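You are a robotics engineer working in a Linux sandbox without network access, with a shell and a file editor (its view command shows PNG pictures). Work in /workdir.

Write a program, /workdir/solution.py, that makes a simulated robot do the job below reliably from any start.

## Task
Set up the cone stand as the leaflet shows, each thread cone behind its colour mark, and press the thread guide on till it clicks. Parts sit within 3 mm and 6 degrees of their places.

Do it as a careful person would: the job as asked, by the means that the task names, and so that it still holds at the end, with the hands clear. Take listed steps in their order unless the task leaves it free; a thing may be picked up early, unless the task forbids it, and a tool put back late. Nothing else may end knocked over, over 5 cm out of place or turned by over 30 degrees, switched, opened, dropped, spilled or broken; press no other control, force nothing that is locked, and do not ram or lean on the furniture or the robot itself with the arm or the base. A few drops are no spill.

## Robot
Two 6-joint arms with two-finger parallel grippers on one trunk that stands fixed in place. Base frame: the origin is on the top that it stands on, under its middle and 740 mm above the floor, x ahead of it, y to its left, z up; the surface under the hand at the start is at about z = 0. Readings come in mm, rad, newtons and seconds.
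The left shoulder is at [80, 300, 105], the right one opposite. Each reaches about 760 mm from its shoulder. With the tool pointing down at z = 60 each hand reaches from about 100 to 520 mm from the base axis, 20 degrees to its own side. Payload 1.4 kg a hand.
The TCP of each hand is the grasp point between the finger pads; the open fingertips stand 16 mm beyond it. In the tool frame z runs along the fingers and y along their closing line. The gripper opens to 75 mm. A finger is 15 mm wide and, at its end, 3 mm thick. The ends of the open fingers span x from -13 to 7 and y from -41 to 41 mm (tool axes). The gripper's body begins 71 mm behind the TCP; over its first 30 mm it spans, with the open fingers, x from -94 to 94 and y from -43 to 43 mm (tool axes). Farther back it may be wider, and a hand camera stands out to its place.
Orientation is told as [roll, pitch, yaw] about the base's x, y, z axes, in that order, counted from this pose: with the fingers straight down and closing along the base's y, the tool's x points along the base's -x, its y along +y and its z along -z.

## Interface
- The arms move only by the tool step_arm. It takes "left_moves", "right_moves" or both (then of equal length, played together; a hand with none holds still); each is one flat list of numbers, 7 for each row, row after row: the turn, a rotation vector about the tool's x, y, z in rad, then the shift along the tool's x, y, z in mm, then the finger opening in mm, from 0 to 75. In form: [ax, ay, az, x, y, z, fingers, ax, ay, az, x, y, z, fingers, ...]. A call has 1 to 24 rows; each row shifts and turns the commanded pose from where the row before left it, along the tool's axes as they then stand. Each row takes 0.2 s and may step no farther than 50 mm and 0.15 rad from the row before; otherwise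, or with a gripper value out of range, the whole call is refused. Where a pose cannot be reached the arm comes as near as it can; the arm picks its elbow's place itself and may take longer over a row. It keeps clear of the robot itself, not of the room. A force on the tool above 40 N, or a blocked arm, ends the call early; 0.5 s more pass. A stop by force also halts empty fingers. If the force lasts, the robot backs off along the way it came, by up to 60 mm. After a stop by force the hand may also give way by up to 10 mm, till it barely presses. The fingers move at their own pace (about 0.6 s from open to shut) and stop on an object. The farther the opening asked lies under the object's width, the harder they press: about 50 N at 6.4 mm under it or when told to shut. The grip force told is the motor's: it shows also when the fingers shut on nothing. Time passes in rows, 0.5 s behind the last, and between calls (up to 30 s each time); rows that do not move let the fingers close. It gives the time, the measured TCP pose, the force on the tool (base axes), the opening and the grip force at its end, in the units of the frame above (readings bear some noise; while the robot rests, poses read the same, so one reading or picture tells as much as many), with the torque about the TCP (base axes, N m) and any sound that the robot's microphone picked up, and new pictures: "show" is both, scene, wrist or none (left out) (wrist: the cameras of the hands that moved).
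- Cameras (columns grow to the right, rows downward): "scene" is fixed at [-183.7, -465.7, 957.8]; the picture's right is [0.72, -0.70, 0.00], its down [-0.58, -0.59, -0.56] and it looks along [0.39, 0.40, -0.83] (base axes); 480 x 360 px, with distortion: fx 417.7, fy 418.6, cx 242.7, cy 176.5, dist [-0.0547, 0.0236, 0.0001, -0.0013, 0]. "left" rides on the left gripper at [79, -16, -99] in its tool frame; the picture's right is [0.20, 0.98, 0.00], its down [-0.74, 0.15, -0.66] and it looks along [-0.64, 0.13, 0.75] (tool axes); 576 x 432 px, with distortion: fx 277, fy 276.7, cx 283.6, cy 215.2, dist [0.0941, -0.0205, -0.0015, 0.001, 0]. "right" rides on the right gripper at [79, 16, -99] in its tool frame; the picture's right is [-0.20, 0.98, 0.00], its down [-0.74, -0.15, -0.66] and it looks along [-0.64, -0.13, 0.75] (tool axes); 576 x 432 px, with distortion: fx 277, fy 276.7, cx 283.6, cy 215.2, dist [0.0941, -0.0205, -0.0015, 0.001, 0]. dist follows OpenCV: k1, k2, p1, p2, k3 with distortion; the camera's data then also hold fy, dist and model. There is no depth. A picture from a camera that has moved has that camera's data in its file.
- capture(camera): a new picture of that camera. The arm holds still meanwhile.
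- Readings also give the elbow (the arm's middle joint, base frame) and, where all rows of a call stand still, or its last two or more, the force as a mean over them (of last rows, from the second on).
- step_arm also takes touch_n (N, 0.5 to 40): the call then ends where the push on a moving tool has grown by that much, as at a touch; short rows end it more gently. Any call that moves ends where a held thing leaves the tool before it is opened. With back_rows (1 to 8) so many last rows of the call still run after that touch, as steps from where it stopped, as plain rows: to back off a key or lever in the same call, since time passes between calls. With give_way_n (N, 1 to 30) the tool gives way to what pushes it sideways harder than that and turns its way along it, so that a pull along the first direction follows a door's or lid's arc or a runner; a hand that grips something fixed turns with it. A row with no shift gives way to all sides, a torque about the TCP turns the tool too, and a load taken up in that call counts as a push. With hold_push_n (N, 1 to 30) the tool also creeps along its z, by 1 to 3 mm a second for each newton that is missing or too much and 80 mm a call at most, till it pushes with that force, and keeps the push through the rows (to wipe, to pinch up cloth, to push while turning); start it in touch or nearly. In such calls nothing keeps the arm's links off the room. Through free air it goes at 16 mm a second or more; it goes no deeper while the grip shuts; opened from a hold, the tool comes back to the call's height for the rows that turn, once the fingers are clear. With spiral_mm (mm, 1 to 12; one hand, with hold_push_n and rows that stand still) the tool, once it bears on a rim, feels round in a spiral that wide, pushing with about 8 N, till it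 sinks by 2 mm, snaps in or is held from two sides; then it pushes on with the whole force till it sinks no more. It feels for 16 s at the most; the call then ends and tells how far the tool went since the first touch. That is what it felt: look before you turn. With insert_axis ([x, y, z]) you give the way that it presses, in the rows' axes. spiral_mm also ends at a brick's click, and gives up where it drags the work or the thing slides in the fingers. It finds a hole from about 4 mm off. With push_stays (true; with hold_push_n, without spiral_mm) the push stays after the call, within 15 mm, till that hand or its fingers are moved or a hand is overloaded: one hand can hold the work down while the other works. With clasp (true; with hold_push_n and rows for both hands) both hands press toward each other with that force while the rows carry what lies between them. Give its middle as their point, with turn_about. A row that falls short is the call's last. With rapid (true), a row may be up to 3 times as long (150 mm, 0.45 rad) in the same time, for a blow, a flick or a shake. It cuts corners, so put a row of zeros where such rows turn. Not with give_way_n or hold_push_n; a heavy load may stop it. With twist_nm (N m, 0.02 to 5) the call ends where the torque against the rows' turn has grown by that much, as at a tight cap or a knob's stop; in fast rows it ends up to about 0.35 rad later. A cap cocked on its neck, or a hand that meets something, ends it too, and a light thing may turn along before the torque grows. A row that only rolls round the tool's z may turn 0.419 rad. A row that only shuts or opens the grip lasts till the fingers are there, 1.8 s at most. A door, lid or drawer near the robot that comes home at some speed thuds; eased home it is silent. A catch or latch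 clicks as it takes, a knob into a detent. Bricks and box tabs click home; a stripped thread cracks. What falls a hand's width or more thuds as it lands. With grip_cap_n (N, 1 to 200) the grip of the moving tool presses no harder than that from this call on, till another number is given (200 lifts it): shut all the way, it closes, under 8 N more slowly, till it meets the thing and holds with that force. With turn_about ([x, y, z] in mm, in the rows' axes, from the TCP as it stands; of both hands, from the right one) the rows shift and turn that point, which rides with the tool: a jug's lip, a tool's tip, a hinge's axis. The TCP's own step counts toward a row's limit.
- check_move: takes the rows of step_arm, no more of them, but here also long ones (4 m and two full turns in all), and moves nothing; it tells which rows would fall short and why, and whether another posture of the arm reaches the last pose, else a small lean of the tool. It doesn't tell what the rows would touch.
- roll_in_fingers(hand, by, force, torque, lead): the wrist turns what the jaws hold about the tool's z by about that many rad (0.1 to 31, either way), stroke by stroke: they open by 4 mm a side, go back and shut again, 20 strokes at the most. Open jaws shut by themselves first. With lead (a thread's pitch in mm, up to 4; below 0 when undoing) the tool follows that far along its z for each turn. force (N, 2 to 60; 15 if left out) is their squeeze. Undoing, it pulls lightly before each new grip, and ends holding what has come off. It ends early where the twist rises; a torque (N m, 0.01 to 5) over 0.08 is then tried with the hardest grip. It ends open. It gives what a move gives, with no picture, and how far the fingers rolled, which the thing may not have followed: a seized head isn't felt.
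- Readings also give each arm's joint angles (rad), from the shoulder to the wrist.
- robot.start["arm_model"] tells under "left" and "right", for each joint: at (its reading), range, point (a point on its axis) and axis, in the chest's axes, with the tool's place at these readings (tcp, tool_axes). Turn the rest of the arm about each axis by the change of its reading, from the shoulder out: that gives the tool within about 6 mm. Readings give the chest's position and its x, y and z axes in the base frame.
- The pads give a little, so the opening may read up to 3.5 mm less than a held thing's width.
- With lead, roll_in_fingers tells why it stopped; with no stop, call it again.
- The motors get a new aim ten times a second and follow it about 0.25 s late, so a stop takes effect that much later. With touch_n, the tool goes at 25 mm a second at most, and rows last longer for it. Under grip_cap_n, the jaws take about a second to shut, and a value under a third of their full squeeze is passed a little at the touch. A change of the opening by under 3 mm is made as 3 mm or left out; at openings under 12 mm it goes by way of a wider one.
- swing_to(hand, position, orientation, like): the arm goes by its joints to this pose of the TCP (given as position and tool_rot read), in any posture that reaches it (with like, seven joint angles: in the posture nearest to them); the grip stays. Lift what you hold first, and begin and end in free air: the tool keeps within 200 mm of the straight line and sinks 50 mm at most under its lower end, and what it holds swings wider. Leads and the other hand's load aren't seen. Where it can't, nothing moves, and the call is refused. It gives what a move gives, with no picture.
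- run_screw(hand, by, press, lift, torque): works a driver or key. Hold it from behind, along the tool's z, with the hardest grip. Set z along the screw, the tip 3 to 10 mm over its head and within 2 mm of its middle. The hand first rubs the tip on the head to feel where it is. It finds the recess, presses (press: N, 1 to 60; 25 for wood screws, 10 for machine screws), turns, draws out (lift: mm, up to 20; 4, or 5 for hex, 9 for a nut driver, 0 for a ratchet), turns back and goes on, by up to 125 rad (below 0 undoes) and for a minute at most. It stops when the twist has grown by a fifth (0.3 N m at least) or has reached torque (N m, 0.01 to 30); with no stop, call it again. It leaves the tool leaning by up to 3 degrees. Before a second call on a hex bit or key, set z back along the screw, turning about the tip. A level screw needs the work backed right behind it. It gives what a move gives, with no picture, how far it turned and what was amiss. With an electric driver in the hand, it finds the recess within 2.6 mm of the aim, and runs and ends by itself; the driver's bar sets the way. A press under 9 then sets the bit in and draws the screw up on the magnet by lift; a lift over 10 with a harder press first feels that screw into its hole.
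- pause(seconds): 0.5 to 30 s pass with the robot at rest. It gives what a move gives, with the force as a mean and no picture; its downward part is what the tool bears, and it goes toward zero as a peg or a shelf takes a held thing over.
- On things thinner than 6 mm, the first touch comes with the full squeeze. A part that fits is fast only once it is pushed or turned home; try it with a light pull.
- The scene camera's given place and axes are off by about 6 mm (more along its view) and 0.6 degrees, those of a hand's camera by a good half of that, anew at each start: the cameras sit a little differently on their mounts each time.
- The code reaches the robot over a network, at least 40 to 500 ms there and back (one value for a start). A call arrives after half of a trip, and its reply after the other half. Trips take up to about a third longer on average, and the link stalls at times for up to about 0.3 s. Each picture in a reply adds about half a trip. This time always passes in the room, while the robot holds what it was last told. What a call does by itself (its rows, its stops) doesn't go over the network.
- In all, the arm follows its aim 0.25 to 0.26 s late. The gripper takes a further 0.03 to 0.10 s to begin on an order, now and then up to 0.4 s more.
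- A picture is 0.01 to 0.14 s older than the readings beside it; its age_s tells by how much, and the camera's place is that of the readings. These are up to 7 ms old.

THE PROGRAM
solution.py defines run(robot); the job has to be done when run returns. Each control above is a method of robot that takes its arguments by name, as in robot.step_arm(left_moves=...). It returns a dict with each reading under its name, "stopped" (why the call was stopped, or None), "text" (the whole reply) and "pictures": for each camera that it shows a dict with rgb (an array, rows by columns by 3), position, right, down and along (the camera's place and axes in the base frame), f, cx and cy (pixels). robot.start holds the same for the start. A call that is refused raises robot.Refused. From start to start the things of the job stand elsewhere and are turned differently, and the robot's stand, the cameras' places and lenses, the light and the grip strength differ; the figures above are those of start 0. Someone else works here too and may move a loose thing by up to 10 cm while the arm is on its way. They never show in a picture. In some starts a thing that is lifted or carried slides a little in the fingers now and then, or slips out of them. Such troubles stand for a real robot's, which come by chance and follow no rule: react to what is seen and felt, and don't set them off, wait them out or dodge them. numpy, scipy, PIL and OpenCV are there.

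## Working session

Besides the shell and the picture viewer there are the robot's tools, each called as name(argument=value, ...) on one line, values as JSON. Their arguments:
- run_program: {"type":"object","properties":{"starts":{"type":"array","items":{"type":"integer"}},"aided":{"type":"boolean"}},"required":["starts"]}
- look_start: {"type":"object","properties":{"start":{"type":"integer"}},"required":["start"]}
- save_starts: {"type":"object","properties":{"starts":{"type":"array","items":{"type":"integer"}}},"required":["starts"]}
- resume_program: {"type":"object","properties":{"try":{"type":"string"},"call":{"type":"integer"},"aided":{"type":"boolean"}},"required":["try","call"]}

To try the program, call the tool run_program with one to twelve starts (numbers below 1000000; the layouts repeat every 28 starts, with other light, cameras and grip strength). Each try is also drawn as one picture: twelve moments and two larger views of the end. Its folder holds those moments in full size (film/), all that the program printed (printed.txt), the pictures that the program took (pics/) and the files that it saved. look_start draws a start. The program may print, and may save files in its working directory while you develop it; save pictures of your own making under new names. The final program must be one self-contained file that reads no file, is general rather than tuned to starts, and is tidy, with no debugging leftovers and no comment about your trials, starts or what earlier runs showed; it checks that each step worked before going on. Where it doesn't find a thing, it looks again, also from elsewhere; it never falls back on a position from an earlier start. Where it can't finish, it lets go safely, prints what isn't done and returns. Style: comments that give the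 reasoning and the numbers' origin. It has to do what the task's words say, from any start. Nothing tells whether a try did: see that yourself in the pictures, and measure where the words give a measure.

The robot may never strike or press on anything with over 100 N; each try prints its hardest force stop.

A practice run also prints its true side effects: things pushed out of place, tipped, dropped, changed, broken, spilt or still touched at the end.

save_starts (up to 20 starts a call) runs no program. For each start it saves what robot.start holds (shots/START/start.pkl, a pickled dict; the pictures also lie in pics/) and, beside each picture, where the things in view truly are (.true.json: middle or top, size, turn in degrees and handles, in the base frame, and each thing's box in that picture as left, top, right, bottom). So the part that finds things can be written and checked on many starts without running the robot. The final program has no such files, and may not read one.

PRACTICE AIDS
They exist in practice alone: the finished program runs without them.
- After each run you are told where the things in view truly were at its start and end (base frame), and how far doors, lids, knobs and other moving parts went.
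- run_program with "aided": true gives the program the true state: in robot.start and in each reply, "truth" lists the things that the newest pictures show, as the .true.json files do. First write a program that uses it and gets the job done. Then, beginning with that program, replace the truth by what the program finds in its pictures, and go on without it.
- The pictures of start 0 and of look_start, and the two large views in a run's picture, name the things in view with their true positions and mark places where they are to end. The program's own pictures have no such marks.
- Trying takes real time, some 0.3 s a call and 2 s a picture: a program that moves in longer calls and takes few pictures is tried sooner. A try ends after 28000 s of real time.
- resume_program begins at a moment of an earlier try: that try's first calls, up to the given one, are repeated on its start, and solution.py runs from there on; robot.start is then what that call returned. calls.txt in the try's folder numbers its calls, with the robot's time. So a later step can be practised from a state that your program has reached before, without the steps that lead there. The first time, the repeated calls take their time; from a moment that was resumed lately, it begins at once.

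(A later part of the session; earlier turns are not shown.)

run_program(starts=[224,226,228,230,232,235,236,239,242,243,244,247])

```text
start 224: the program ran to its end; ended at 1939 s after 899 calls; force stops 0; side effects: none; picture: runs/033_start224/film.png
truly, at the start (base frame, mm): cone stand base middle [183.0, -70.0, 42.0], turned -91.0 degrees; flat mast middle [319.0, 193.0, 106.0], turned -91.0 degrees; felt pad middle [168.0, 347.0, 19.0], turned -91.0 degrees; cone holder middle [243.0, 270.0, 29.0], turned -91.0 degrees; felt pad middle [167.0, 271.0, 19.0], turned -91.0 degrees; cone holder middle [273.0, 202.0, 29.0], turned -118.0 degrees; green thread cone middle [225.0, -463.0, 61.0], turned -70.0 degrees; felt pad middle [167.0, 195.0, 19.0], turned -91.0 degrees; cone holder middle [369.0, 348.0, 26.0], turned -47.0 degrees; red thread cone middle [315.0, -430.0, 61.0], turned -70.0 degrees; felt pad middle [244.0, 346.0, 19.0], turned -91.0 degrees; cone holder middle [367.0, 283.0, 26.0], turned -97.0 degrees; blue thread cone middle [192.0, -373.0, 61.0], turned -70.0 degrees; thread guide middle [285.0, -15.0, 22.0], turned 83.0 degrees; pad and holder board middle [243.0, 270.0, 17.0], turned -91.0 degrees; thread cone board middle [254.0, -402.0, 12.0], turned -70.0 degrees
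truly, at the end (base frame, mm): cone stand base middle [183.0, -70.0, 42.0], turned -91.0 degrees; flat mast middle [183.0, -70.0, 110.0], turned -91.0 degrees; felt pad middle [186.0, 61.0, 16.0], turned 131.0 degrees; yellow thread cone middle [184.0, 63.0, 73.0], turned 18.0 degrees; felt pad middle [184.0, -16.0, 16.0], turned 177.0 degrees; green thread cone middle [185.0, -16.0, 73.0], turned 32.0 degrees; felt pad middle [181.0, -202.0, 16.0], turned -46.0 degrees; red thread cone middle [183.0, -124.0, 73.0], turned 16.0 degrees; felt pad middle [182.0, -124.0, 16.0], turned -33.0 degrees; blue thread cone middle [181.0, -200.0, 73.0], turned 14.0 degrees; thread guide middle [183.0, -70.0, 204.0], turned 89.0 degrees; thread cone board middle [254.0, -402.0, 12.0], turned -70.0 degrees; pad and holder board middle [244.0, 271.0, 17.0], turned -91.0 degrees; folded teal t-shirt middle [206.0, 726.0, 30.0], turned -89.0 degrees; folded teal t-shirt middle [212.0, 731.0, 10.0], turned -91.0 degrees
Done.

start 226: the program ran to its end; ended at 1380 s after 639 calls; force stops 0; side effects: none; picture: runs/033_start226/film.png
truly, at the start (base frame, mm): cone stand base middle [295.0, -176.0, 42.0], turned -87.0 degrees; flat mast middle [421.0, 87.0, 106.0], turned -93.0 degrees; felt pad middle [277.0, 246.0, 19.0], turned -93.0 degrees; cone holder middle [349.0, 166.0, 29.0], turned -93.0 degrees; yellow thread cone middle [392.0, -438.0, 61.0], turned -98.0 degrees; felt pad middle [273.0, 170.0, 19.0], turned -93.0 degrees; cone holder middle [381.0, 109.0, 29.0], turned -66.0 degrees; green thread cone middle [284.0, -520.0, 61.0], turned -98.0 degrees; felt pad middle [269.0, 94.0, 19.0], turned -93.0 degrees; cone holder middle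 [476.0, 282.0, 26.0], turned 105.0 degrees; red thread cone middle [379.0, -533.0, 61.0], turned -98.0 degrees; felt pad middle [353.0, 242.0, 19.0], turned -93.0 degrees; cone holder middle [452.0, 154.0, 29.0], turned 147.0 degrees; blue thread cone middle [297.0, -425.0, 61.0], turned -98.0 degrees; thread guide middle [429.0, -129.0, 22.0], turned -88.0 degrees; pad and holder board middle [349.0, 166.0, 17.0], turned -93.0 degrees
truly, at the end (base frame, mm): cone stand base middle [295.0, -176.0, 42.0], turned -87.0 degrees; flat mast middle [295.0, -176.0, 110.0], turned -87.0 degrees; felt pad middle [293.0, -122.0, 16.0], turned -163.0 degrees; yellow thread cone middle [291.0, -43.0, 73.0], turned -34.0 degrees; felt pad middle [297.0, -230.0, 16.0], turned -147.0 degrees; green thread cone middle [294.0, -122.0, 73.0], turned -28.0 degrees; felt pad middle [301.0, -307.0, 16.0], turned -148.0 degrees; red thread cone middle [299.0, -230.0, 73.0], turned -40.0 degrees; felt pad middle [289.0, -43.0, 16.0], turned -135.0 degrees; blue thread cone middle [302.0, -309.0, 73.0], turned -73.0 degrees; thread guide middle [295.0, -176.0, 204.0], turned -88.0 degrees; thread cone board middle [338.0, -479.0, 12.0], turned -98.0 degrees; folded teal t-shirt middle [306.0, 626.0, 30.0], turned -89.0 degrees; pad and holder board middle [347.0, 168.0, 17.0], turned -93.0 degrees; guide rest middle [427.0, -130.0, 14.0], turned -88.0 degrees
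Done.

start 228: the program ran to its end; ended at 1385 s after 627 calls; force stops 0; side effects: none; picture: runs/033_start228/film.png
truly, at the start (base frame, mm): cone stand base middle [279.0, -157.0, 42.0], turned -89.0 degrees; flat mast middle [420.0, 94.0, 106.0], turned -90.0 degrees; felt pad middle [269.0, 246.0, 19.0], turned -90.0 degrees; cone holder middle [345.0, 170.0, 29.0], turned -90.0 degrees; yellow thread cone middle [372.0, -419.0, 61.0], turned -69.0 degrees; felt pad middle [269.0, 170.0, 19.0], turned -90.0 degrees; cone holder middle [375.0, 80.0, 29.0], turned 28.0 degrees; green thread cone middle [316.0, -543.0, 61.0], turned -69.0 degrees; felt pad middle [268.0, 94.0, 19.0], turned -90.0 degrees; cone holder middle [438.0, 257.0, 29.0], turned -6.0 degrees; red thread cone middle [406.0, -509.0, 61.0], turned -69.0 degrees; felt pad middle [345.0, 246.0, 19.0], turned -90.0 degrees; cone holder middle [438.0, 156.0, 29.0], turned 16.0 degrees; blue thread cone middle [281.0, -447.0, 61.0], turned -69.0 degrees; thread guide middle [398.0, -95.0, 21.0], turned -109.0 degrees; thread cone board middle [344.0, -481.0, 12.0], turned -69.0 degrees
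truly, at the end (base frame, mm): cone stand base middle [279.0, -157.0, 42.0], turned -89.0 degrees; flat mast middle [279.0, -157.0, 110.0], turned -89.0 degrees; felt pad middle [280.0, -289.0, 16.0], turned -134.0 degrees; yellow thread cone middle [278.0, -24.0, 73.0], turned -3.0 degrees; green thread cone middle [278.0, -104.0, 73.0], turned 17.0 degrees; red thread cone middle [281.0, -211.0, 73.0], turned -22.0 degrees; felt pad middle [278.0, -25.0, 16.0], turned -135.0 degrees; blue thread cone middle [282.0, -289.0, 73.0], turned -31.0 degrees; thread guide middle [279.0, -157.0, 204.0], turned -90.0 degrees; thread cone board middle [344.0, -481.0, 12.0], turned -69.0 degrees; folded teal t-shirt middle [306.0, 626.0, 30.0], turned -89.0 degrees; folded teal t-shirt middle [312.0, 631.0, 10.0], turned -91.0 degrees; pad and holder board middle [344.0, 170.0, 17.0], turned -90.0 degrees; guide rest middle [413.0, -148.0, 14.0], turned -91.0 degrees
Done.

start 230: the program ran to its end; ended at 1554 s after 622 calls; force stops 0; side effects: none; picture: runs/033_start230/film.png
truly, at the start (base frame, mm): cone stand base middle [242.0, -161.0, 42.0], turned -90.0 degrees; flat mast middle [368.0, 139.0, 106.0], turned -81.0 degrees; felt pad middle [193.0, 263.0, 19.0], turned -81.0 degrees; cone holder middle [280.0, 201.0, 29.0], turned -81.0 degrees; yellow thread cone middle [371.0, -481.0, 61.0], turned 173.0 degrees; felt pad middle [205.0, 188.0, 19.0], turned -81.0 degrees; cone holder middle [293.0, 126.0, 29.0], turned -81.0 degrees; green thread cone middle [236.0, -528.0, 61.0], turned -100.0 degrees; felt pad middle [218.0, 114.0, 19.0], turned -81.0 degrees; cone holder middle [421.0, 294.0, 21.0], turned -101.0 degrees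; red thread cone middle [330.0, -545.0, 61.0], turned -100.0 degrees; felt pad middle [268.0, 276.0, 19.0], turned -81.0 degrees; cone holder middle [355.0, 214.0, 29.0], turned -81.0 degrees; thread guide middle [339.0, -189.0, 10.0], turned 92.0 degrees; guide rest middle [388.0, -191.0, 14.0], turned -97.0 degrees; pad and holder board middle [280.0, 201.0, 17.0], turned -81.0 degrees
truly, at the end (base frame, mm): cone stand base middle [242.0, -161.0, 42.0], turned -90.0 degrees; flat mast middle [242.0, -161.0, 110.0], turned -90.0 degrees; felt pad middle [242.0, -293.0, 16.0], turned -121.0 degrees; yellow thread cone middle [241.0, -28.0, 73.0], turned -97.0 degrees; felt pad middle [242.0, -215.0, 16.0], turned -90.0 degrees; green thread cone middle [243.0, -107.0, 73.0], turned -8.0 degrees; felt pad middle [242.0, -107.0, 16.0], turned -90.0 degrees; red thread cone middle [243.0, -215.0, 73.0], turned -33.0 degrees; felt pad middle [243.0, -29.0, 16.0], turned -135.0 degrees; blue thread cone middle [243.0, -292.0, 73.0], turned -88.0 degrees; thread guide middle [242.0, -161.0, 204.0], turned -90.0 degrees; thread cone board middle [291.0, -489.0, 12.0], turned -100.0 degrees; folded teal t-shirt middle [256.0, 626.0, 30.0], turned -89.0 degrees; folded teal t-shirt middle [262.0, 631.0, 10.0], turned -91.0 degrees; pad and holder board middle [281.0, 201.0, 17.0], turned -80.0 degrees; guide rest middle [388.0, -191.0, 14.0], turned -97.0 degrees
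Done.

start 232: the program ran to its end; ended at 3114 s after 1281 calls; force stops 0; side effects: none; picture: runs/033_start232/film.png
truly, at the start (base frame, mm): cone stand base middle [281.0, -93.0, 42.0], turned -77.0 degrees; flat mast middle [404.0, 158.0, 106.0], turned -93.0 degrees; felt pad middle [260.0, 318.0, 19.0], turned -93.0 degrees; cone holder middle [352.0, 225.0, 29.0], turned 131.0 degrees; yellow thread cone middle [378.0, -356.0, 61.0], turned -80.0 degrees; felt pad middle [256.0, 242.0, 19.0], turned -93.0 degrees; cone holder middle [364.0, 166.0, 29.0], turned -99.0 degrees; green thread cone middle [301.0, -468.0, 61.0], turned -80.0 degrees; cone holder middle [453.0, 348.0, 26.0], turned 105.0 degrees; red thread cone middle [395.0, -450.0, 61.0], turned -80.0 degrees; felt pad middle [336.0, 314.0, 19.0], turned -93.0 degrees; cone holder middle [440.0, 262.0, 29.0], turned -30.0 degrees; blue thread cone middle [283.0, -373.0, 61.0], turned -80.0 degrees; thread guide middle [437.0, -103.0, 22.0], turned -108.0 degrees; pad and holder board middle [332.0, 238.0, 17.0], turned -93.0 degrees; thread cone board middle [339.0, -412.0, 12.0], turned -80.0 degrees
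truly, at the end (base frame, mm): cone stand base middle [282.0, -93.0, 42.0], turned -77.0 degrees; flat mast middle [282.0, -93.0, 110.0], turned -77.0 degrees; yellow thread cone middle [253.0, 36.0, 73.0], turned -13.0 degrees; felt pad middle [294.0, -145.0, 16.0], turned -108.0 degrees; green thread cone middle [270.0, -41.0, 73.0], turned 14.0 degrees; felt pad middle [312.0, -222.0, 16.0], turned -153.0 degrees; red thread cone middle [295.0, -146.0, 73.0], turned -34.0 degrees; felt pad middle [252.0, 36.0, 16.0], turned -153.0 degrees; blue thread cone middle [312.0, -220.0, 73.0], turned -49.0 degrees; thread guide middle [282.0, -93.0, 204.0], turned 104.0 degrees; thread cone board middle [339.0, -412.0, 12.0], turned -80.0 degrees; folded teal t-shirt middle [306.0, 676.0, 30.0], turned -89.0 degrees; pad and holder board middle [332.0, 237.0, 17.0], turned -93.0 degrees; folded teal t-shirt middle [312.0, 681.0, 10.0], turned -91.0 degrees
Done.

start 235: the program ran to its end; ended at 1449 s after 649 calls; force stops 0; side effects: none; picture: runs/033_start235/film.png
truly, at the start (base frame, mm): cone stand base middle [243.0, -169.0, 42.0], turned -87.0 degrees; flat mast middle [365.0, 105.0, 106.0], turned -86.0 degrees; felt pad middle [204.0, 247.0, 19.0], turned -86.0 degrees; cone holder middle [285.0, 176.0, 29.0], turned -86.0 degrees; yellow thread cone middle [359.0, -440.0, 61.0], turned -96.0 degrees; felt pad middle [209.0, 171.0, 19.0], turned -86.0 degrees; cone holder middle [312.0, 52.0, 26.0], turned -89.0 degrees; green thread cone middle [253.0, -525.0, 61.0], turned -96.0 degrees; felt pad middle [214.0, 95.0, 19.0], turned -86.0 degrees; cone holder middle [413.0, 158.0, 25.0], turned 40.0 degrees; red thread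 cone middle [349.0, -535.0, 61.0], turned -96.0 degrees; felt pad middle [280.0, 252.0, 19.0], turned -86.0 degrees; cone holder middle [347.0, 157.0, 29.0], turned -68.0 degrees; blue thread cone middle [264.0, -429.0, 61.0], turned -96.0 degrees; thread guide middle [326.0, -141.0, 10.0], turned 91.0 degrees; guide rest middle [379.0, -165.0, 14.0], turned -91.0 degrees
truly, at the end (base frame, mm): cone stand base middle [243.0, -169.0, 42.0], turned -87.0 degrees; flat mast middle [244.0, -169.0, 110.0], turned -87.0 degrees; felt pad middle [251.0, -301.0, 16.0], turned 169.0 degrees; yellow thread cone middle [237.0, -37.0, 73.0], turned -22.0 degrees; green thread cone middle [242.0, -116.0, 73.0], turned 5.0 degrees; felt pad middle [241.0, -115.0, 16.0], turned -87.0 degrees; red thread cone middle [247.0, -223.0, 73.0], turned -45.0 degrees; felt pad middle [235.0, -38.0, 16.0], turned -148.0 degrees; blue thread cone middle [253.0, -302.0, 73.0], turned -59.0 degrees; thread guide middle [244.0, -169.0, 204.0], turned -87.0 degrees; thread cone board middle [306.0, -482.0, 12.0], turned -96.0 degrees; folded teal t-shirt middle [256.0, 626.0, 30.0], turned -89.0 degrees; folded teal t-shirt middle [262.0, 631.0, 10.0], turned -91.0 degrees; pad and holder board middle [284.0, 177.0, 17.0], turned -86.0 degrees; guide rest middle [379.0, -165.0, 14.0], turned -91.0 degrees
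Done.

start 236: the program ran to its end; ended at 1529 s after 675 calls; force stops 0; side effects: none; picture: runs/033_start236/film.png
truly, at the start (base frame, mm): cone stand base middle [309.0, -200.0, 42.0], turned -91.0 degrees; flat mast middle [425.0, 49.0, 106.0], turned -90.0 degrees; felt pad middle [273.0, 201.0, 19.0], turned -90.0 degrees; cone holder middle [349.0, 125.0, 29.0], turned -90.0 degrees; yellow thread cone middle [401.0, -464.0, 61.0], turned -81.0 degrees; felt pad middle [273.0, 125.0, 19.0], turned -90.0 degrees; cone holder middle [366.0, 2.0, 26.0], turned -56.0 degrees; felt pad middle [273.0, 49.0, 19.0], turned -90.0 degrees; cone holder middle [575.0, 141.0, 21.0], turned 129.0 degrees; red thread cone middle [416.0, -559.0, 61.0], turned -81.0 degrees; felt pad middle [349.0, 201.0, 19.0], turned -90.0 degrees; cone holder middle [444.0, -3.0, 25.0], turned -33.0 degrees; blue thread cone middle [306.0, -479.0, 61.0], turned -81.0 degrees; thread guide middle [413.0, -207.0, 22.0], turned -91.0 degrees; guide rest middle [413.0, -207.0, 14.0], turned -91.0 degrees; pad and holder board middle [349.0, 125.0, 17.0], turned -90.0 degrees
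truly, at the end (base frame, mm): cone stand base middle [309.0, -200.0, 42.0], turned -91.0 degrees; flat mast middle [309.0, -200.0, 110.0], turned -91.0 degrees; felt pad middle [309.0, -145.0, 16.0], turned -138.0 degrees; yellow thread cone middle [309.0, -67.0, 73.0], turned -6.0 degrees; felt pad middle [308.0, -332.0, 16.0], turned -166.0 degrees; green thread cone middle [310.0, -146.0, 73.0], turned -6.0 degrees; felt pad middle [309.0, -254.0, 16.0], turned -150.0 degrees; red thread cone middle [309.0, -255.0, 73.0], turned -26.0 degrees; felt pad middle [310.0, -68.0, 16.0], turned -121.0 degrees; blue thread cone middle [309.0, -333.0, 73.0], turned -49.0 degrees; thread guide middle [309.0, -200.0, 204.0], turned 89.0 degrees; thread cone board middle [361.0, -519.0, 12.0], turned -81.0 degrees; guide rest middle [412.0, -208.0, 14.0], turned -92.0 degrees; pad and holder board middle [349.0, 126.0, 17.0], turned -90.0 degrees
Done.

start 239: the program ran to its end; ended at 1340 s after 629 calls; force stops 0; side effects: none; picture: runs/033_start239/film.png
truly, at the start (base frame, mm): cone stand base middle [293.0, -161.0, 42.0], turned -99.0 degrees; flat mast middle [406.0, 110.0, 106.0], turned -92.0 degrees; felt pad middle [261.0, 268.0, 19.0], turned -92.0 degrees; cone holder middle [365.0, 145.0, 29.0], turned -114.0 degrees; yellow thread cone middle [391.0, -447.0, 61.0], turned -100.0 degrees; felt pad middle [258.0, 192.0, 19.0], turned -92.0 degrees; cone holder middle [372.0, 58.0, 25.0], turned -76.0 degrees; green thread cone middle [280.0, -525.0, 61.0], turned -100.0 degrees; felt pad middle [255.0, 116.0, 19.0], turned -92.0 degrees; cone holder middle [472.0, 256.0, 21.0], turned -176.0 degrees; red thread cone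 middle [375.0, -541.0, 61.0], turned -100.0 degrees; felt pad middle [337.0, 265.0, 19.0], turned -92.0 degrees; cone holder middle [430.0, 59.0, 26.0], turned -98.0 degrees; blue thread cone middle [297.0, -430.0, 61.0], turned -100.0 degrees; thread guide middle [423.0, -205.0, 22.0], turned -94.0 degrees; guide rest middle [423.0, -205.0, 14.0], turned -94.0 degrees
truly, at the end (base frame, mm): cone stand base middle [293.0, -161.0, 42.0], turned -99.0 degrees; flat mast middle [293.0, -161.0, 110.0], turned -99.0 degrees; felt pad middle [301.0, -108.0, 16.0], turned -174.0 degrees; yellow thread cone middle [312.0, -30.0, 73.0], turned -18.0 degrees; felt pad middle [285.0, -214.0, 16.0], turned -158.0 degrees; green thread cone middle [302.0, -107.0, 73.0], turned -10.0 degrees; felt pad middle [272.0, -291.0, 16.0], turned -159.0 degrees; red thread cone middle [286.0, -214.0, 73.0], turned -41.0 degrees; felt pad middle [313.0, -31.0, 16.0], turned -147.0 degrees; blue thread cone middle [274.0, -291.0, 73.0], turned -64.0 degrees; thread guide middle [293.0, -161.0, 204.0], turned -100.0 degrees; thread cone board middle [336.0, -486.0, 12.0], turned -100.0 degrees; folded teal t-shirt middle [306.0, 626.0, 30.0], turned -89.0 degrees; folded teal t-shirt middle [312.0, 631.0, 10.0], turned -91.0 degrees; pad and holder board middle [333.0, 190.0, 17.0], turned -93.0 degrees; guide rest middle [420.0, -206.0, 14.0], turned -94.0 degrees
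Done.

start 242: the program ran to its end; ended at 1368 s after 612 calls; force stops 0; side effects: none; picture: runs/033_start242/film.png
truly, at the start (base frame, mm): cone stand base middle [261.0, -104.0, 42.0], turned -89.0 degrees; flat mast middle [375.0, 149.0, 106.0], turned -90.0 degrees; felt pad middle [223.0, 301.0, 19.0], turned -90.0 degrees; cone holder middle [318.0, 173.0, 29.0], turned -168.0 degrees; yellow thread cone middle [375.0, -400.0, 61.0], turned -85.0 degrees; felt pad middle [223.0, 225.0, 19.0], turned -90.0 degrees; cone holder middle [292.0, 101.0, 26.0], turned -96.0 degrees; green thread cone middle [287.0, -504.0, 61.0], turned -85.0 degrees; felt pad middle [223.0, 149.0, 19.0], turned -90.0 degrees; cone holder middle [375.0, 301.0, 29.0], turned -90.0 degrees; red thread cone middle [383.0, -495.0, 61.0], turned -85.0 degrees; felt pad middle [299.0, 301.0, 19.0], turned -90.0 degrees; cone holder middle [423.0, 201.0, 26.0], turned 84.0 degrees; blue thread cone middle [277.0, -409.0, 61.0], turned -86.0 degrees; thread guide middle [372.0, -53.0, 22.0], turned -78.0 degrees; thread cone board middle [331.0, -452.0, 12.0], turned -85.0 degrees
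truly, at the end (base frame, mm): cone stand base middle [262.0, -104.0, 42.0], turned -89.0 degrees; flat mast middle [261.0, -105.0, 110.0], turned -89.0 degrees; felt pad middle [260.0, -51.0, 16.0], turned -89.0 degrees; yellow thread cone middle [260.0, 28.0, 73.0], turned -7.0 degrees; green thread cone middle [261.0, -49.0, 73.0], turned -3.0 degrees; red thread cone middle [264.0, -158.0, 73.0], turned -19.0 degrees; felt pad middle [259.0, 27.0, 16.0], turned -134.0 degrees; blue thread cone middle [265.0, -235.0, 73.0], turned -41.0 degrees; thread guide middle [261.0, -105.0, 204.0], turned -89.0 degrees; thread cone board middle [331.0, -452.0, 12.0], turned -85.0 degrees; folded teal t-shirt middle [256.0, 676.0, 30.0], turned -89.0 degrees; folded teal t-shirt middle [262.0, 681.0, 10.0], turned -91.0 degrees; pad and holder board middle [299.0, 226.0, 17.0], turned -90.0 degrees
Done.

start 243: the program ran to its end; ended at 1335 s after 644 calls; force stops 0; side effects: none; picture: runs/033_start243/film.png
truly, at the start (base frame, mm): cone stand base middle [297.0, -166.0, 42.0], turned -84.0 degrees; flat mast middle [425.0, 99.0, 106.0], turned -90.0 degrees; felt pad middle [273.0, 251.0, 19.0], turned -90.0 degrees; cone holder middle [389.0, 46.0, 25.0], turned -28.0 degrees; yellow thread cone middle [376.0, -443.0, 61.0], turned -103.0 degrees; felt pad middle [273.0, 175.0, 19.0], turned -90.0 degrees; cone holder middle [361.0, 116.0, 29.0], turned 135.0 degrees; green thread cone middle [261.0, -515.0, 61.0], turned -103.0 degrees; felt pad middle [273.0, 99.0, 19.0], turned -90.0 degrees; cone holder middle [437.0, 303.0, 25.0], turned -169.0 degrees; red thread cone middle [355.0, -537.0, 61.0], turned -103.0 degrees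; felt pad middle [349.0, 251.0, 19.0], turned -90.0 degrees; cone holder middle [444.0, 195.0, 29.0], turned -34.0 degrees; blue thread cone middle [283.0, -422.0, 61.0], turned -103.0 degrees; thread guide middle [434.0, -176.0, 22.0], turned -92.0 degrees; pad and holder board middle [349.0, 175.0, 17.0], turned -90.0 degrees
truly, at the end (base frame, mm): cone stand base middle [297.0, -166.0, 42.0], turned -84.0 degrees; flat mast middle [297.0, -167.0, 110.0], turned -84.0 degrees; felt pad middle [302.0, -220.0, 16.0], turned -114.0 degrees; yellow thread cone middle [285.0, -37.0, 73.0], turned -24.0 degrees; felt pad middle [309.0, -298.0, 16.0], turned -144.0 degrees; green thread cone middle [292.0, -112.0, 73.0], turned -24.0 degrees; red thread cone middle [303.0, -221.0, 73.0], turned -51.0 degrees; blue thread cone middle [311.0, -298.0, 73.0], turned -68.0 degrees; thread guide middle [296.0, -167.0, 204.0], turned -84.0 degrees; thread cone board middle [319.0, -479.0, 12.0], turned -103.0 degrees; folded teal t-shirt middle [306.0, 626.0, 30.0], turned -89.0 degrees; folded teal t-shirt middle [312.0, 631.0, 10.0], turned -91.0 degrees; pad and holder board middle [349.0, 176.0, 17.0], turned -90.0 degrees; guide rest middle [431.0, -179.0, 14.0], turned -92.0 degrees
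Done.

start 244: the program ran to its end; ended at 1212 s after 596 calls; force stops 0; side effects: none; picture: runs/033_start244/film.png
truly, at the start (base frame, mm): cone stand base middle [292.0, -86.0, 42.0], turned -91.0 degrees; flat mast middle [425.0, 149.0, 106.0], turned -90.0 degrees; felt pad middle [273.0, 301.0, 19.0], turned -90.0 degrees; cone holder middle [349.0, 225.0, 29.0], turned -90.0 degrees; yellow thread cone middle [382.0, -365.0, 61.0], turned -80.0 degrees; felt pad middle [273.0, 225.0, 19.0], turned -90.0 degrees; cone holder middle [409.0, 94.0, 25.0], turned 11.0 degrees; green thread cone middle [304.0, -477.0, 61.0], turned -80.0 degrees; felt pad middle [273.0, 149.0, 19.0], turned -90.0 degrees; cone holder middle [363.0, 166.0, 29.0], turned -70.0 degrees; red thread cone middle [399.0, -460.0, 61.0], turned -80.0 degrees; felt pad middle [349.0, 301.0, 19.0], turned -90.0 degrees; cone holder middle [425.0, 225.0, 29.0], turned -90.0 degrees; blue thread cone middle [287.0, -382.0, 61.0], turned -80.0 degrees; thread guide middle [393.0, -132.0, 22.0], turned -87.0 degrees; pad and holder board middle [349.0, 225.0, 17.0], turned -90.0 degrees
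truly, at the end (base frame, mm): cone stand base middle [292.0, -86.0, 42.0], turned -91.0 degrees; flat mast middle [292.0, -86.0, 110.0], turned -91.0 degrees; yellow thread cone middle [295.0, 48.0, 73.0], turned -13.0 degrees; green thread cone middle [294.0, -31.0, 73.0], turned -2.0 degrees; red thread cone middle [292.0, -139.0, 73.0], turned -29.0 degrees; blue thread cone middle [291.0, -219.0, 73.0], turned -39.0 degrees; thread guide middle [292.0, -86.0, 204.0], turned -91.0 degrees; thread cone board middle [343.0, -421.0, 12.0], turned -80.0 degrees; folded teal t-shirt middle [306.0, 676.0, 30.0], turned -89.0 degrees; folded teal t-shirt middle [312.0, 681.0, 10.0], turned -91.0 degrees; pad and holder board middle [348.0, 226.0, 17.0], turned -90.0 degrees; guide rest middle [391.0, -132.0, 14.0], turned -87.0 degrees
Done.

start 247: the program ran to its end; ended at 1635 s after 758 calls; force stops 0; side effects: none; picture: runs/033_start247/film.png
truly, at the start (base frame, mm): cone stand base middle [238.0, -191.0, 42.0], turned -82.0 degrees; flat mast middle [375.0, 49.0, 106.0], turned -90.0 degrees; felt pad middle [223.0, 201.0, 19.0], turned -90.0 degrees; cone holder middle [322.0, 119.0, 29.0], turned -159.0 degrees; yellow thread cone middle [318.0, -473.0, 61.0], turned -64.0 degrees; felt pad middle [223.0, 125.0, 19.0], turned -90.0 degrees; cone holder middle [393.0, -4.0, 25.0], turned -128.0 degrees; green thread cone middle [274.0, -601.0, 61.0], turned -64.0 degrees; felt pad middle [223.0, 49.0, 19.0], turned -90.0 degrees; cone holder middle [406.0, 214.0, 29.0], turned 7.0 degrees; red thread cone middle [360.0, -559.0, 61.0], turned -64.0 degrees; felt pad middle [299.0, 201.0, 19.0], turned -90.0 degrees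; cone holder middle [378.0, 94.0, 29.0], turned 96.0 degrees; thread guide middle [380.0, -228.0, 22.0], turned -93.0 degrees; guide rest middle [380.0, -228.0, 14.0], turned -93.0 degrees; cone stand leaflet middle [538.0, -260.0, 133.0], turned -90.0 degrees
truly, at the end (base frame, mm): cone stand base middle [238.0, -191.0, 42.0], turned -82.0 degrees; flat mast middle [238.0, -191.0, 110.0], turned -82.0 degrees; felt pad middle [230.0, -138.0, 16.0], turned -157.0 degrees; yellow thread cone middle [218.0, -59.0, 73.0], turned 14.0 degrees; felt pad middle [246.0, -244.0, 16.0], turned -168.0 degrees; green thread cone middle [232.0, -139.0, 73.0], turned 34.0 degrees; felt pad middle [258.0, -322.0, 16.0], turned -126.0 degrees; red thread cone middle [247.0, -243.0, 73.0], turned -16.0 degrees; blue thread cone middle [257.0, -323.0, 73.0], turned -14.0 degrees; thread guide middle [238.0, -191.0, 204.0], turned 99.0 degrees; thread cone board middle [296.0, -537.0, 12.0], turned -64.0 degrees; guide rest middle [375.0, -228.0, 14.0], turned -92.0 degrees; pad and holder board middle [298.0, 126.0, 17.0], turned -90.0 degrees; cone stand leaflet middle [538.0, -260.0, 133.0], turned -90.0 degrees
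Done.
```

```bash
cd /workdir; cat > dg.sh <<'EOF'
#!/bin/bash
for r in runs/$1_*; do echo "--- $r"; grep '^!!\|^real\|limit\|GONE\|NOT\|Error\|NO ROUTE\|DRILL\|DROP\|GIVEN\|RELAY' $r/dev.log | cut -c1-130 | uniq -c | sed 's/^ *1 //; s/Setback: //; s/; the comm.*//' | grep -v ' drill$'; done
EOF
chmod +x dg.sh; ./dg.sh 033
```

```text
--- runs/033_start224
  NOT ENTERED
!! #130 the felt pad is far off its line
!! #143 the felt pad is not where it was
== #161 465s felt pad [160. 350.  12.] -> [54.  0. 12.] left cost 6.0 tilt 5 RELAY [443. 330.  19.] 0.4s
      4   NOT ENTERED
!! #714 the thread guide does not go on
      3   NOT ENTERED
!! #762 the thread guide does not go on
      3   NOT ENTERED
!! #805 the thread guide does not go on
!! #819 the thread guide is not where it was
!! #899 Done.
real 2266 s cpu 128 s calls 899
--- runs/033_start226
!! #525 the mast sticks on its way down
!! #546 the mast sticks on its way down
!! #639 Done.
real 1763 s cpu 98 s calls 639
--- runs/033_start228
!! #627 Done.
real 1677 s cpu 95 s calls 627
--- runs/033_start230
== #531 1348s thread guide [ 353. -188.   10.] -> [  0.   0. 190.] right cost 8.2 tilt 0 RELAY [118.  86.  20.] 2.0s
!! #622 Done.
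real 1797 s cpu 101 s calls 622
--- runs/033_start232
      3   NOT ENTERED
!! #624 the thread guide does not go on
      2   NOT ENTERED
!! #676 the thread guide is not where it was
  GONE thread guide [ 271. -102.  226.] thread guide [ 270.  -103.3  224.9] y103.7 l0.7 s0.23 n15
== #713 1545s thread guide [ 247. -134.   15.] -> [  0.   0. 190.] right cost 24.6 tilt 52 RELAY [ 444. -354.   27.] 4.2s
!! #717 the thread guide is not where it was
!! #757 the thread guide is not where it was
!! #886 no thread guide is to be seen that can be brought to its place
== #965 2364s thread guide [300. -56.  32.] -> [  0.   0. 190.] left cost 46.3 tilt 10 RELAY [111.  91.  31.] 4.7s
!! #972 the thread guide is not where it was
== #992 2450s thread guide [302. -48.  39.] -> [  0.   0. 190.] left cost 48.5 tilt 10 RELAY [439.  61.  31.] 5.0s
== #1018 2515s thread guide [439.  60.  27.] -> [  0.   0. 190.] left cost 34.4 tilt 34 RELAY [435.  33.  30.] 5.6s
== #1042 2568s thread guide [441.  29.  27.] -> [  0.   0. 190.] left cost 34.4 tilt 34 RELAY [435.  33.  30.] 5.8s
== #1063 2614s thread guide [439.  31.  27.] -> [  0.   0. 190.] left cost 34.4 tilt 32 RELAY [434.  33.  30.] 7.7s
== #1085 2665s thread guide [438.  32.  27.] -> [  0.   0. 190.] left cost 34.4 tilt 33 RELAY [433.  35.  30.] 5.4s
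== #1107 2713s thread guide [437.  31.  27.] -> [  0.   0. 190.] left cost 34.4 tilt 34 RELAY [432.  33.  30.] 5.6s
== #1129 2759s thread guide [438.  30.  27.] -> [  0.   0. 190.] right cost 13.6 tilt 41 RELAY [110.  76.  19.] 5.8s
!! #1165 the fingers met something before the thread guide
!! #1281 Done.
real 3391 s cpu 352 s calls 1281
--- runs/033_start235
== #551 1248s thread guide [ 336. -135.   14.] -> [  0.   0. 190.] right cost 16.1 tilt 1 RELAY [ 432. -304.   20.] 1.8s
!! #649 Done.
real 1748 s cpu 110 s calls 649
--- runs/033_start236
!! #296 the cone holder is not where it was
  GONE cone holder [444.  -0.   4.] cone holder [439.6  -3.1   7. ] y2.3 l17.1 s0.13 n13
== #566 1307s thread guide [ 409. -212.   10.] -> [  0.   0. 190.] right cost 3.6 tilt 7 RELAY [151.  24.  31.] 1.7s
== #593 1372s thread guide [109. -61.  -1.] -> [  0.   0. 190.] right cost 3.5 tilt 4 RELAY [153.  23.  32.] 2.3s
!! #675 Done.
real 1782 s cpu 106 s calls 675
--- runs/033_start239
== #213 528s cone holder [361. 140.   6.] -> [132.   0.  20.] left cost 3.5 tilt 1 RELAY [140.  -1.  31.] 0.6s
!! #629 Done.
real 1627 s cpu 100 s calls 629
--- runs/033_start242
!! #312 the cone holder is not where it was
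  GONE cone holder [420. 189.   6.] cone holder [427.3 187.3   5.9] y0.0 l21.4 s0.10 n6
!! #612 Done.
real 1629 s cpu 98 s calls 612
--- runs/033_start243
!! #308 the cone holder is not where it was
  GONE cone holder [439. 305.   3.] cone holder [436.  304.4  -0.5] y1.0 l10.3 s0.19 n11
!! #644 Done.
real 1645 s cpu 103 s calls 644
--- runs/033_start244
!! #596 Done.
real 1518 s cpu 101 s calls 596
--- runs/033_start247
!! #580 the right arm stopped in row 22 (right hand): the held thing left the tool
== #594 1263s thread guide [ 233. -355.   14.] -> [  0.   0. 190.] right cost 10.0 tilt 22 RELAY [118.  56.  20.] 1.8s
!! #598 the thread guide is not where it was
  GONE thread guide [ 233. -355.   14.] thread guide [ 223.6 -358.4   -6.9] y-79.8 l16.4 s0.22 n67
== #611 1312s thread guide [ 242. -107.    3.] -> [  0.   0. 190.] right cost 6.2 tilt 10 RELAY [127. 110.  31.] 0.7s
!! #637 the thread guide is not where it was
  GONE thread guide [107. 150.   1.] thread guide [106.6 139.9   0.1] y61.5 l11.5 s0.25 n80
== #661 1437s thread guide [105. 141.   0.] -> [  0.   0. 190.] left cost 4.1 tilt 16 RELAY [344. 319.  31.] 0.8s
!! #758 Done.
real 1938 s cpu 122 s calls 758
```

```bash
cd /workdir; ls; wc -l src/*; cat devcfg.json; cat build.py
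```

```text
__pycache__
bak
build.py
cal0.py
cal1.pkl
cal1.py
cal2.pkl
cal2.py
cal3.py
cal4.py
cal5.py
cal6.py
calls.py
cov.py
dbg.py
det0.py
dev.py
devcfg.json
devhooks.py
devtail.py
dg.sh
drill1.py
drill2.py
e.py
exp1.py
exp_g.py
fake.py
g1.txt
g11.txt
g2.txt
g6.txt
geo.py
grab.py
hand0.py
hand1.py
jq.py
kfit.py
kin.py
lastcall.py
lg.sh
lib.py
lk.py
lk2.py
m.txt
m1.txt
m2.txt
mall.py
mc.py
mcb.py
ml.py
mont.py
mt.sh
old
oor.py
ovm.py
parts0.py
parts1.py
pics
plantest.py
pr.py
replay.py
runs
s1.txt
s2.txt
setexp.py
shots
solution.py
sq.py
src
st.py
start0
sub.py
surv.py
t.py
t1.py
t2.py
tab.py
top.py
v
vdump.py
vl.py
vs.py
x1.py
z1.py
z2.py
   167 src/a_geometry.py
   315 src/b_arm.py
   301 src/c_vision.py
   237 src/d_things.py
   279 src/e_plans.py
   400 src/f_seeing.py
   354 src/g_job.py
  2053 total
{"draw":1,"most":12,"secs":4800}
import glob,sys
s=''.join(open(f).read() for f in sorted(glob.glob('/workdir/src/*.py')))
if 'final' not in sys.argv: s+=open('/workdir/devtail.py').read()
open('/workdir/solution.py','w').write(s);compile(s,'solution.py','exec');print(s.count('\n'),'lines')
```

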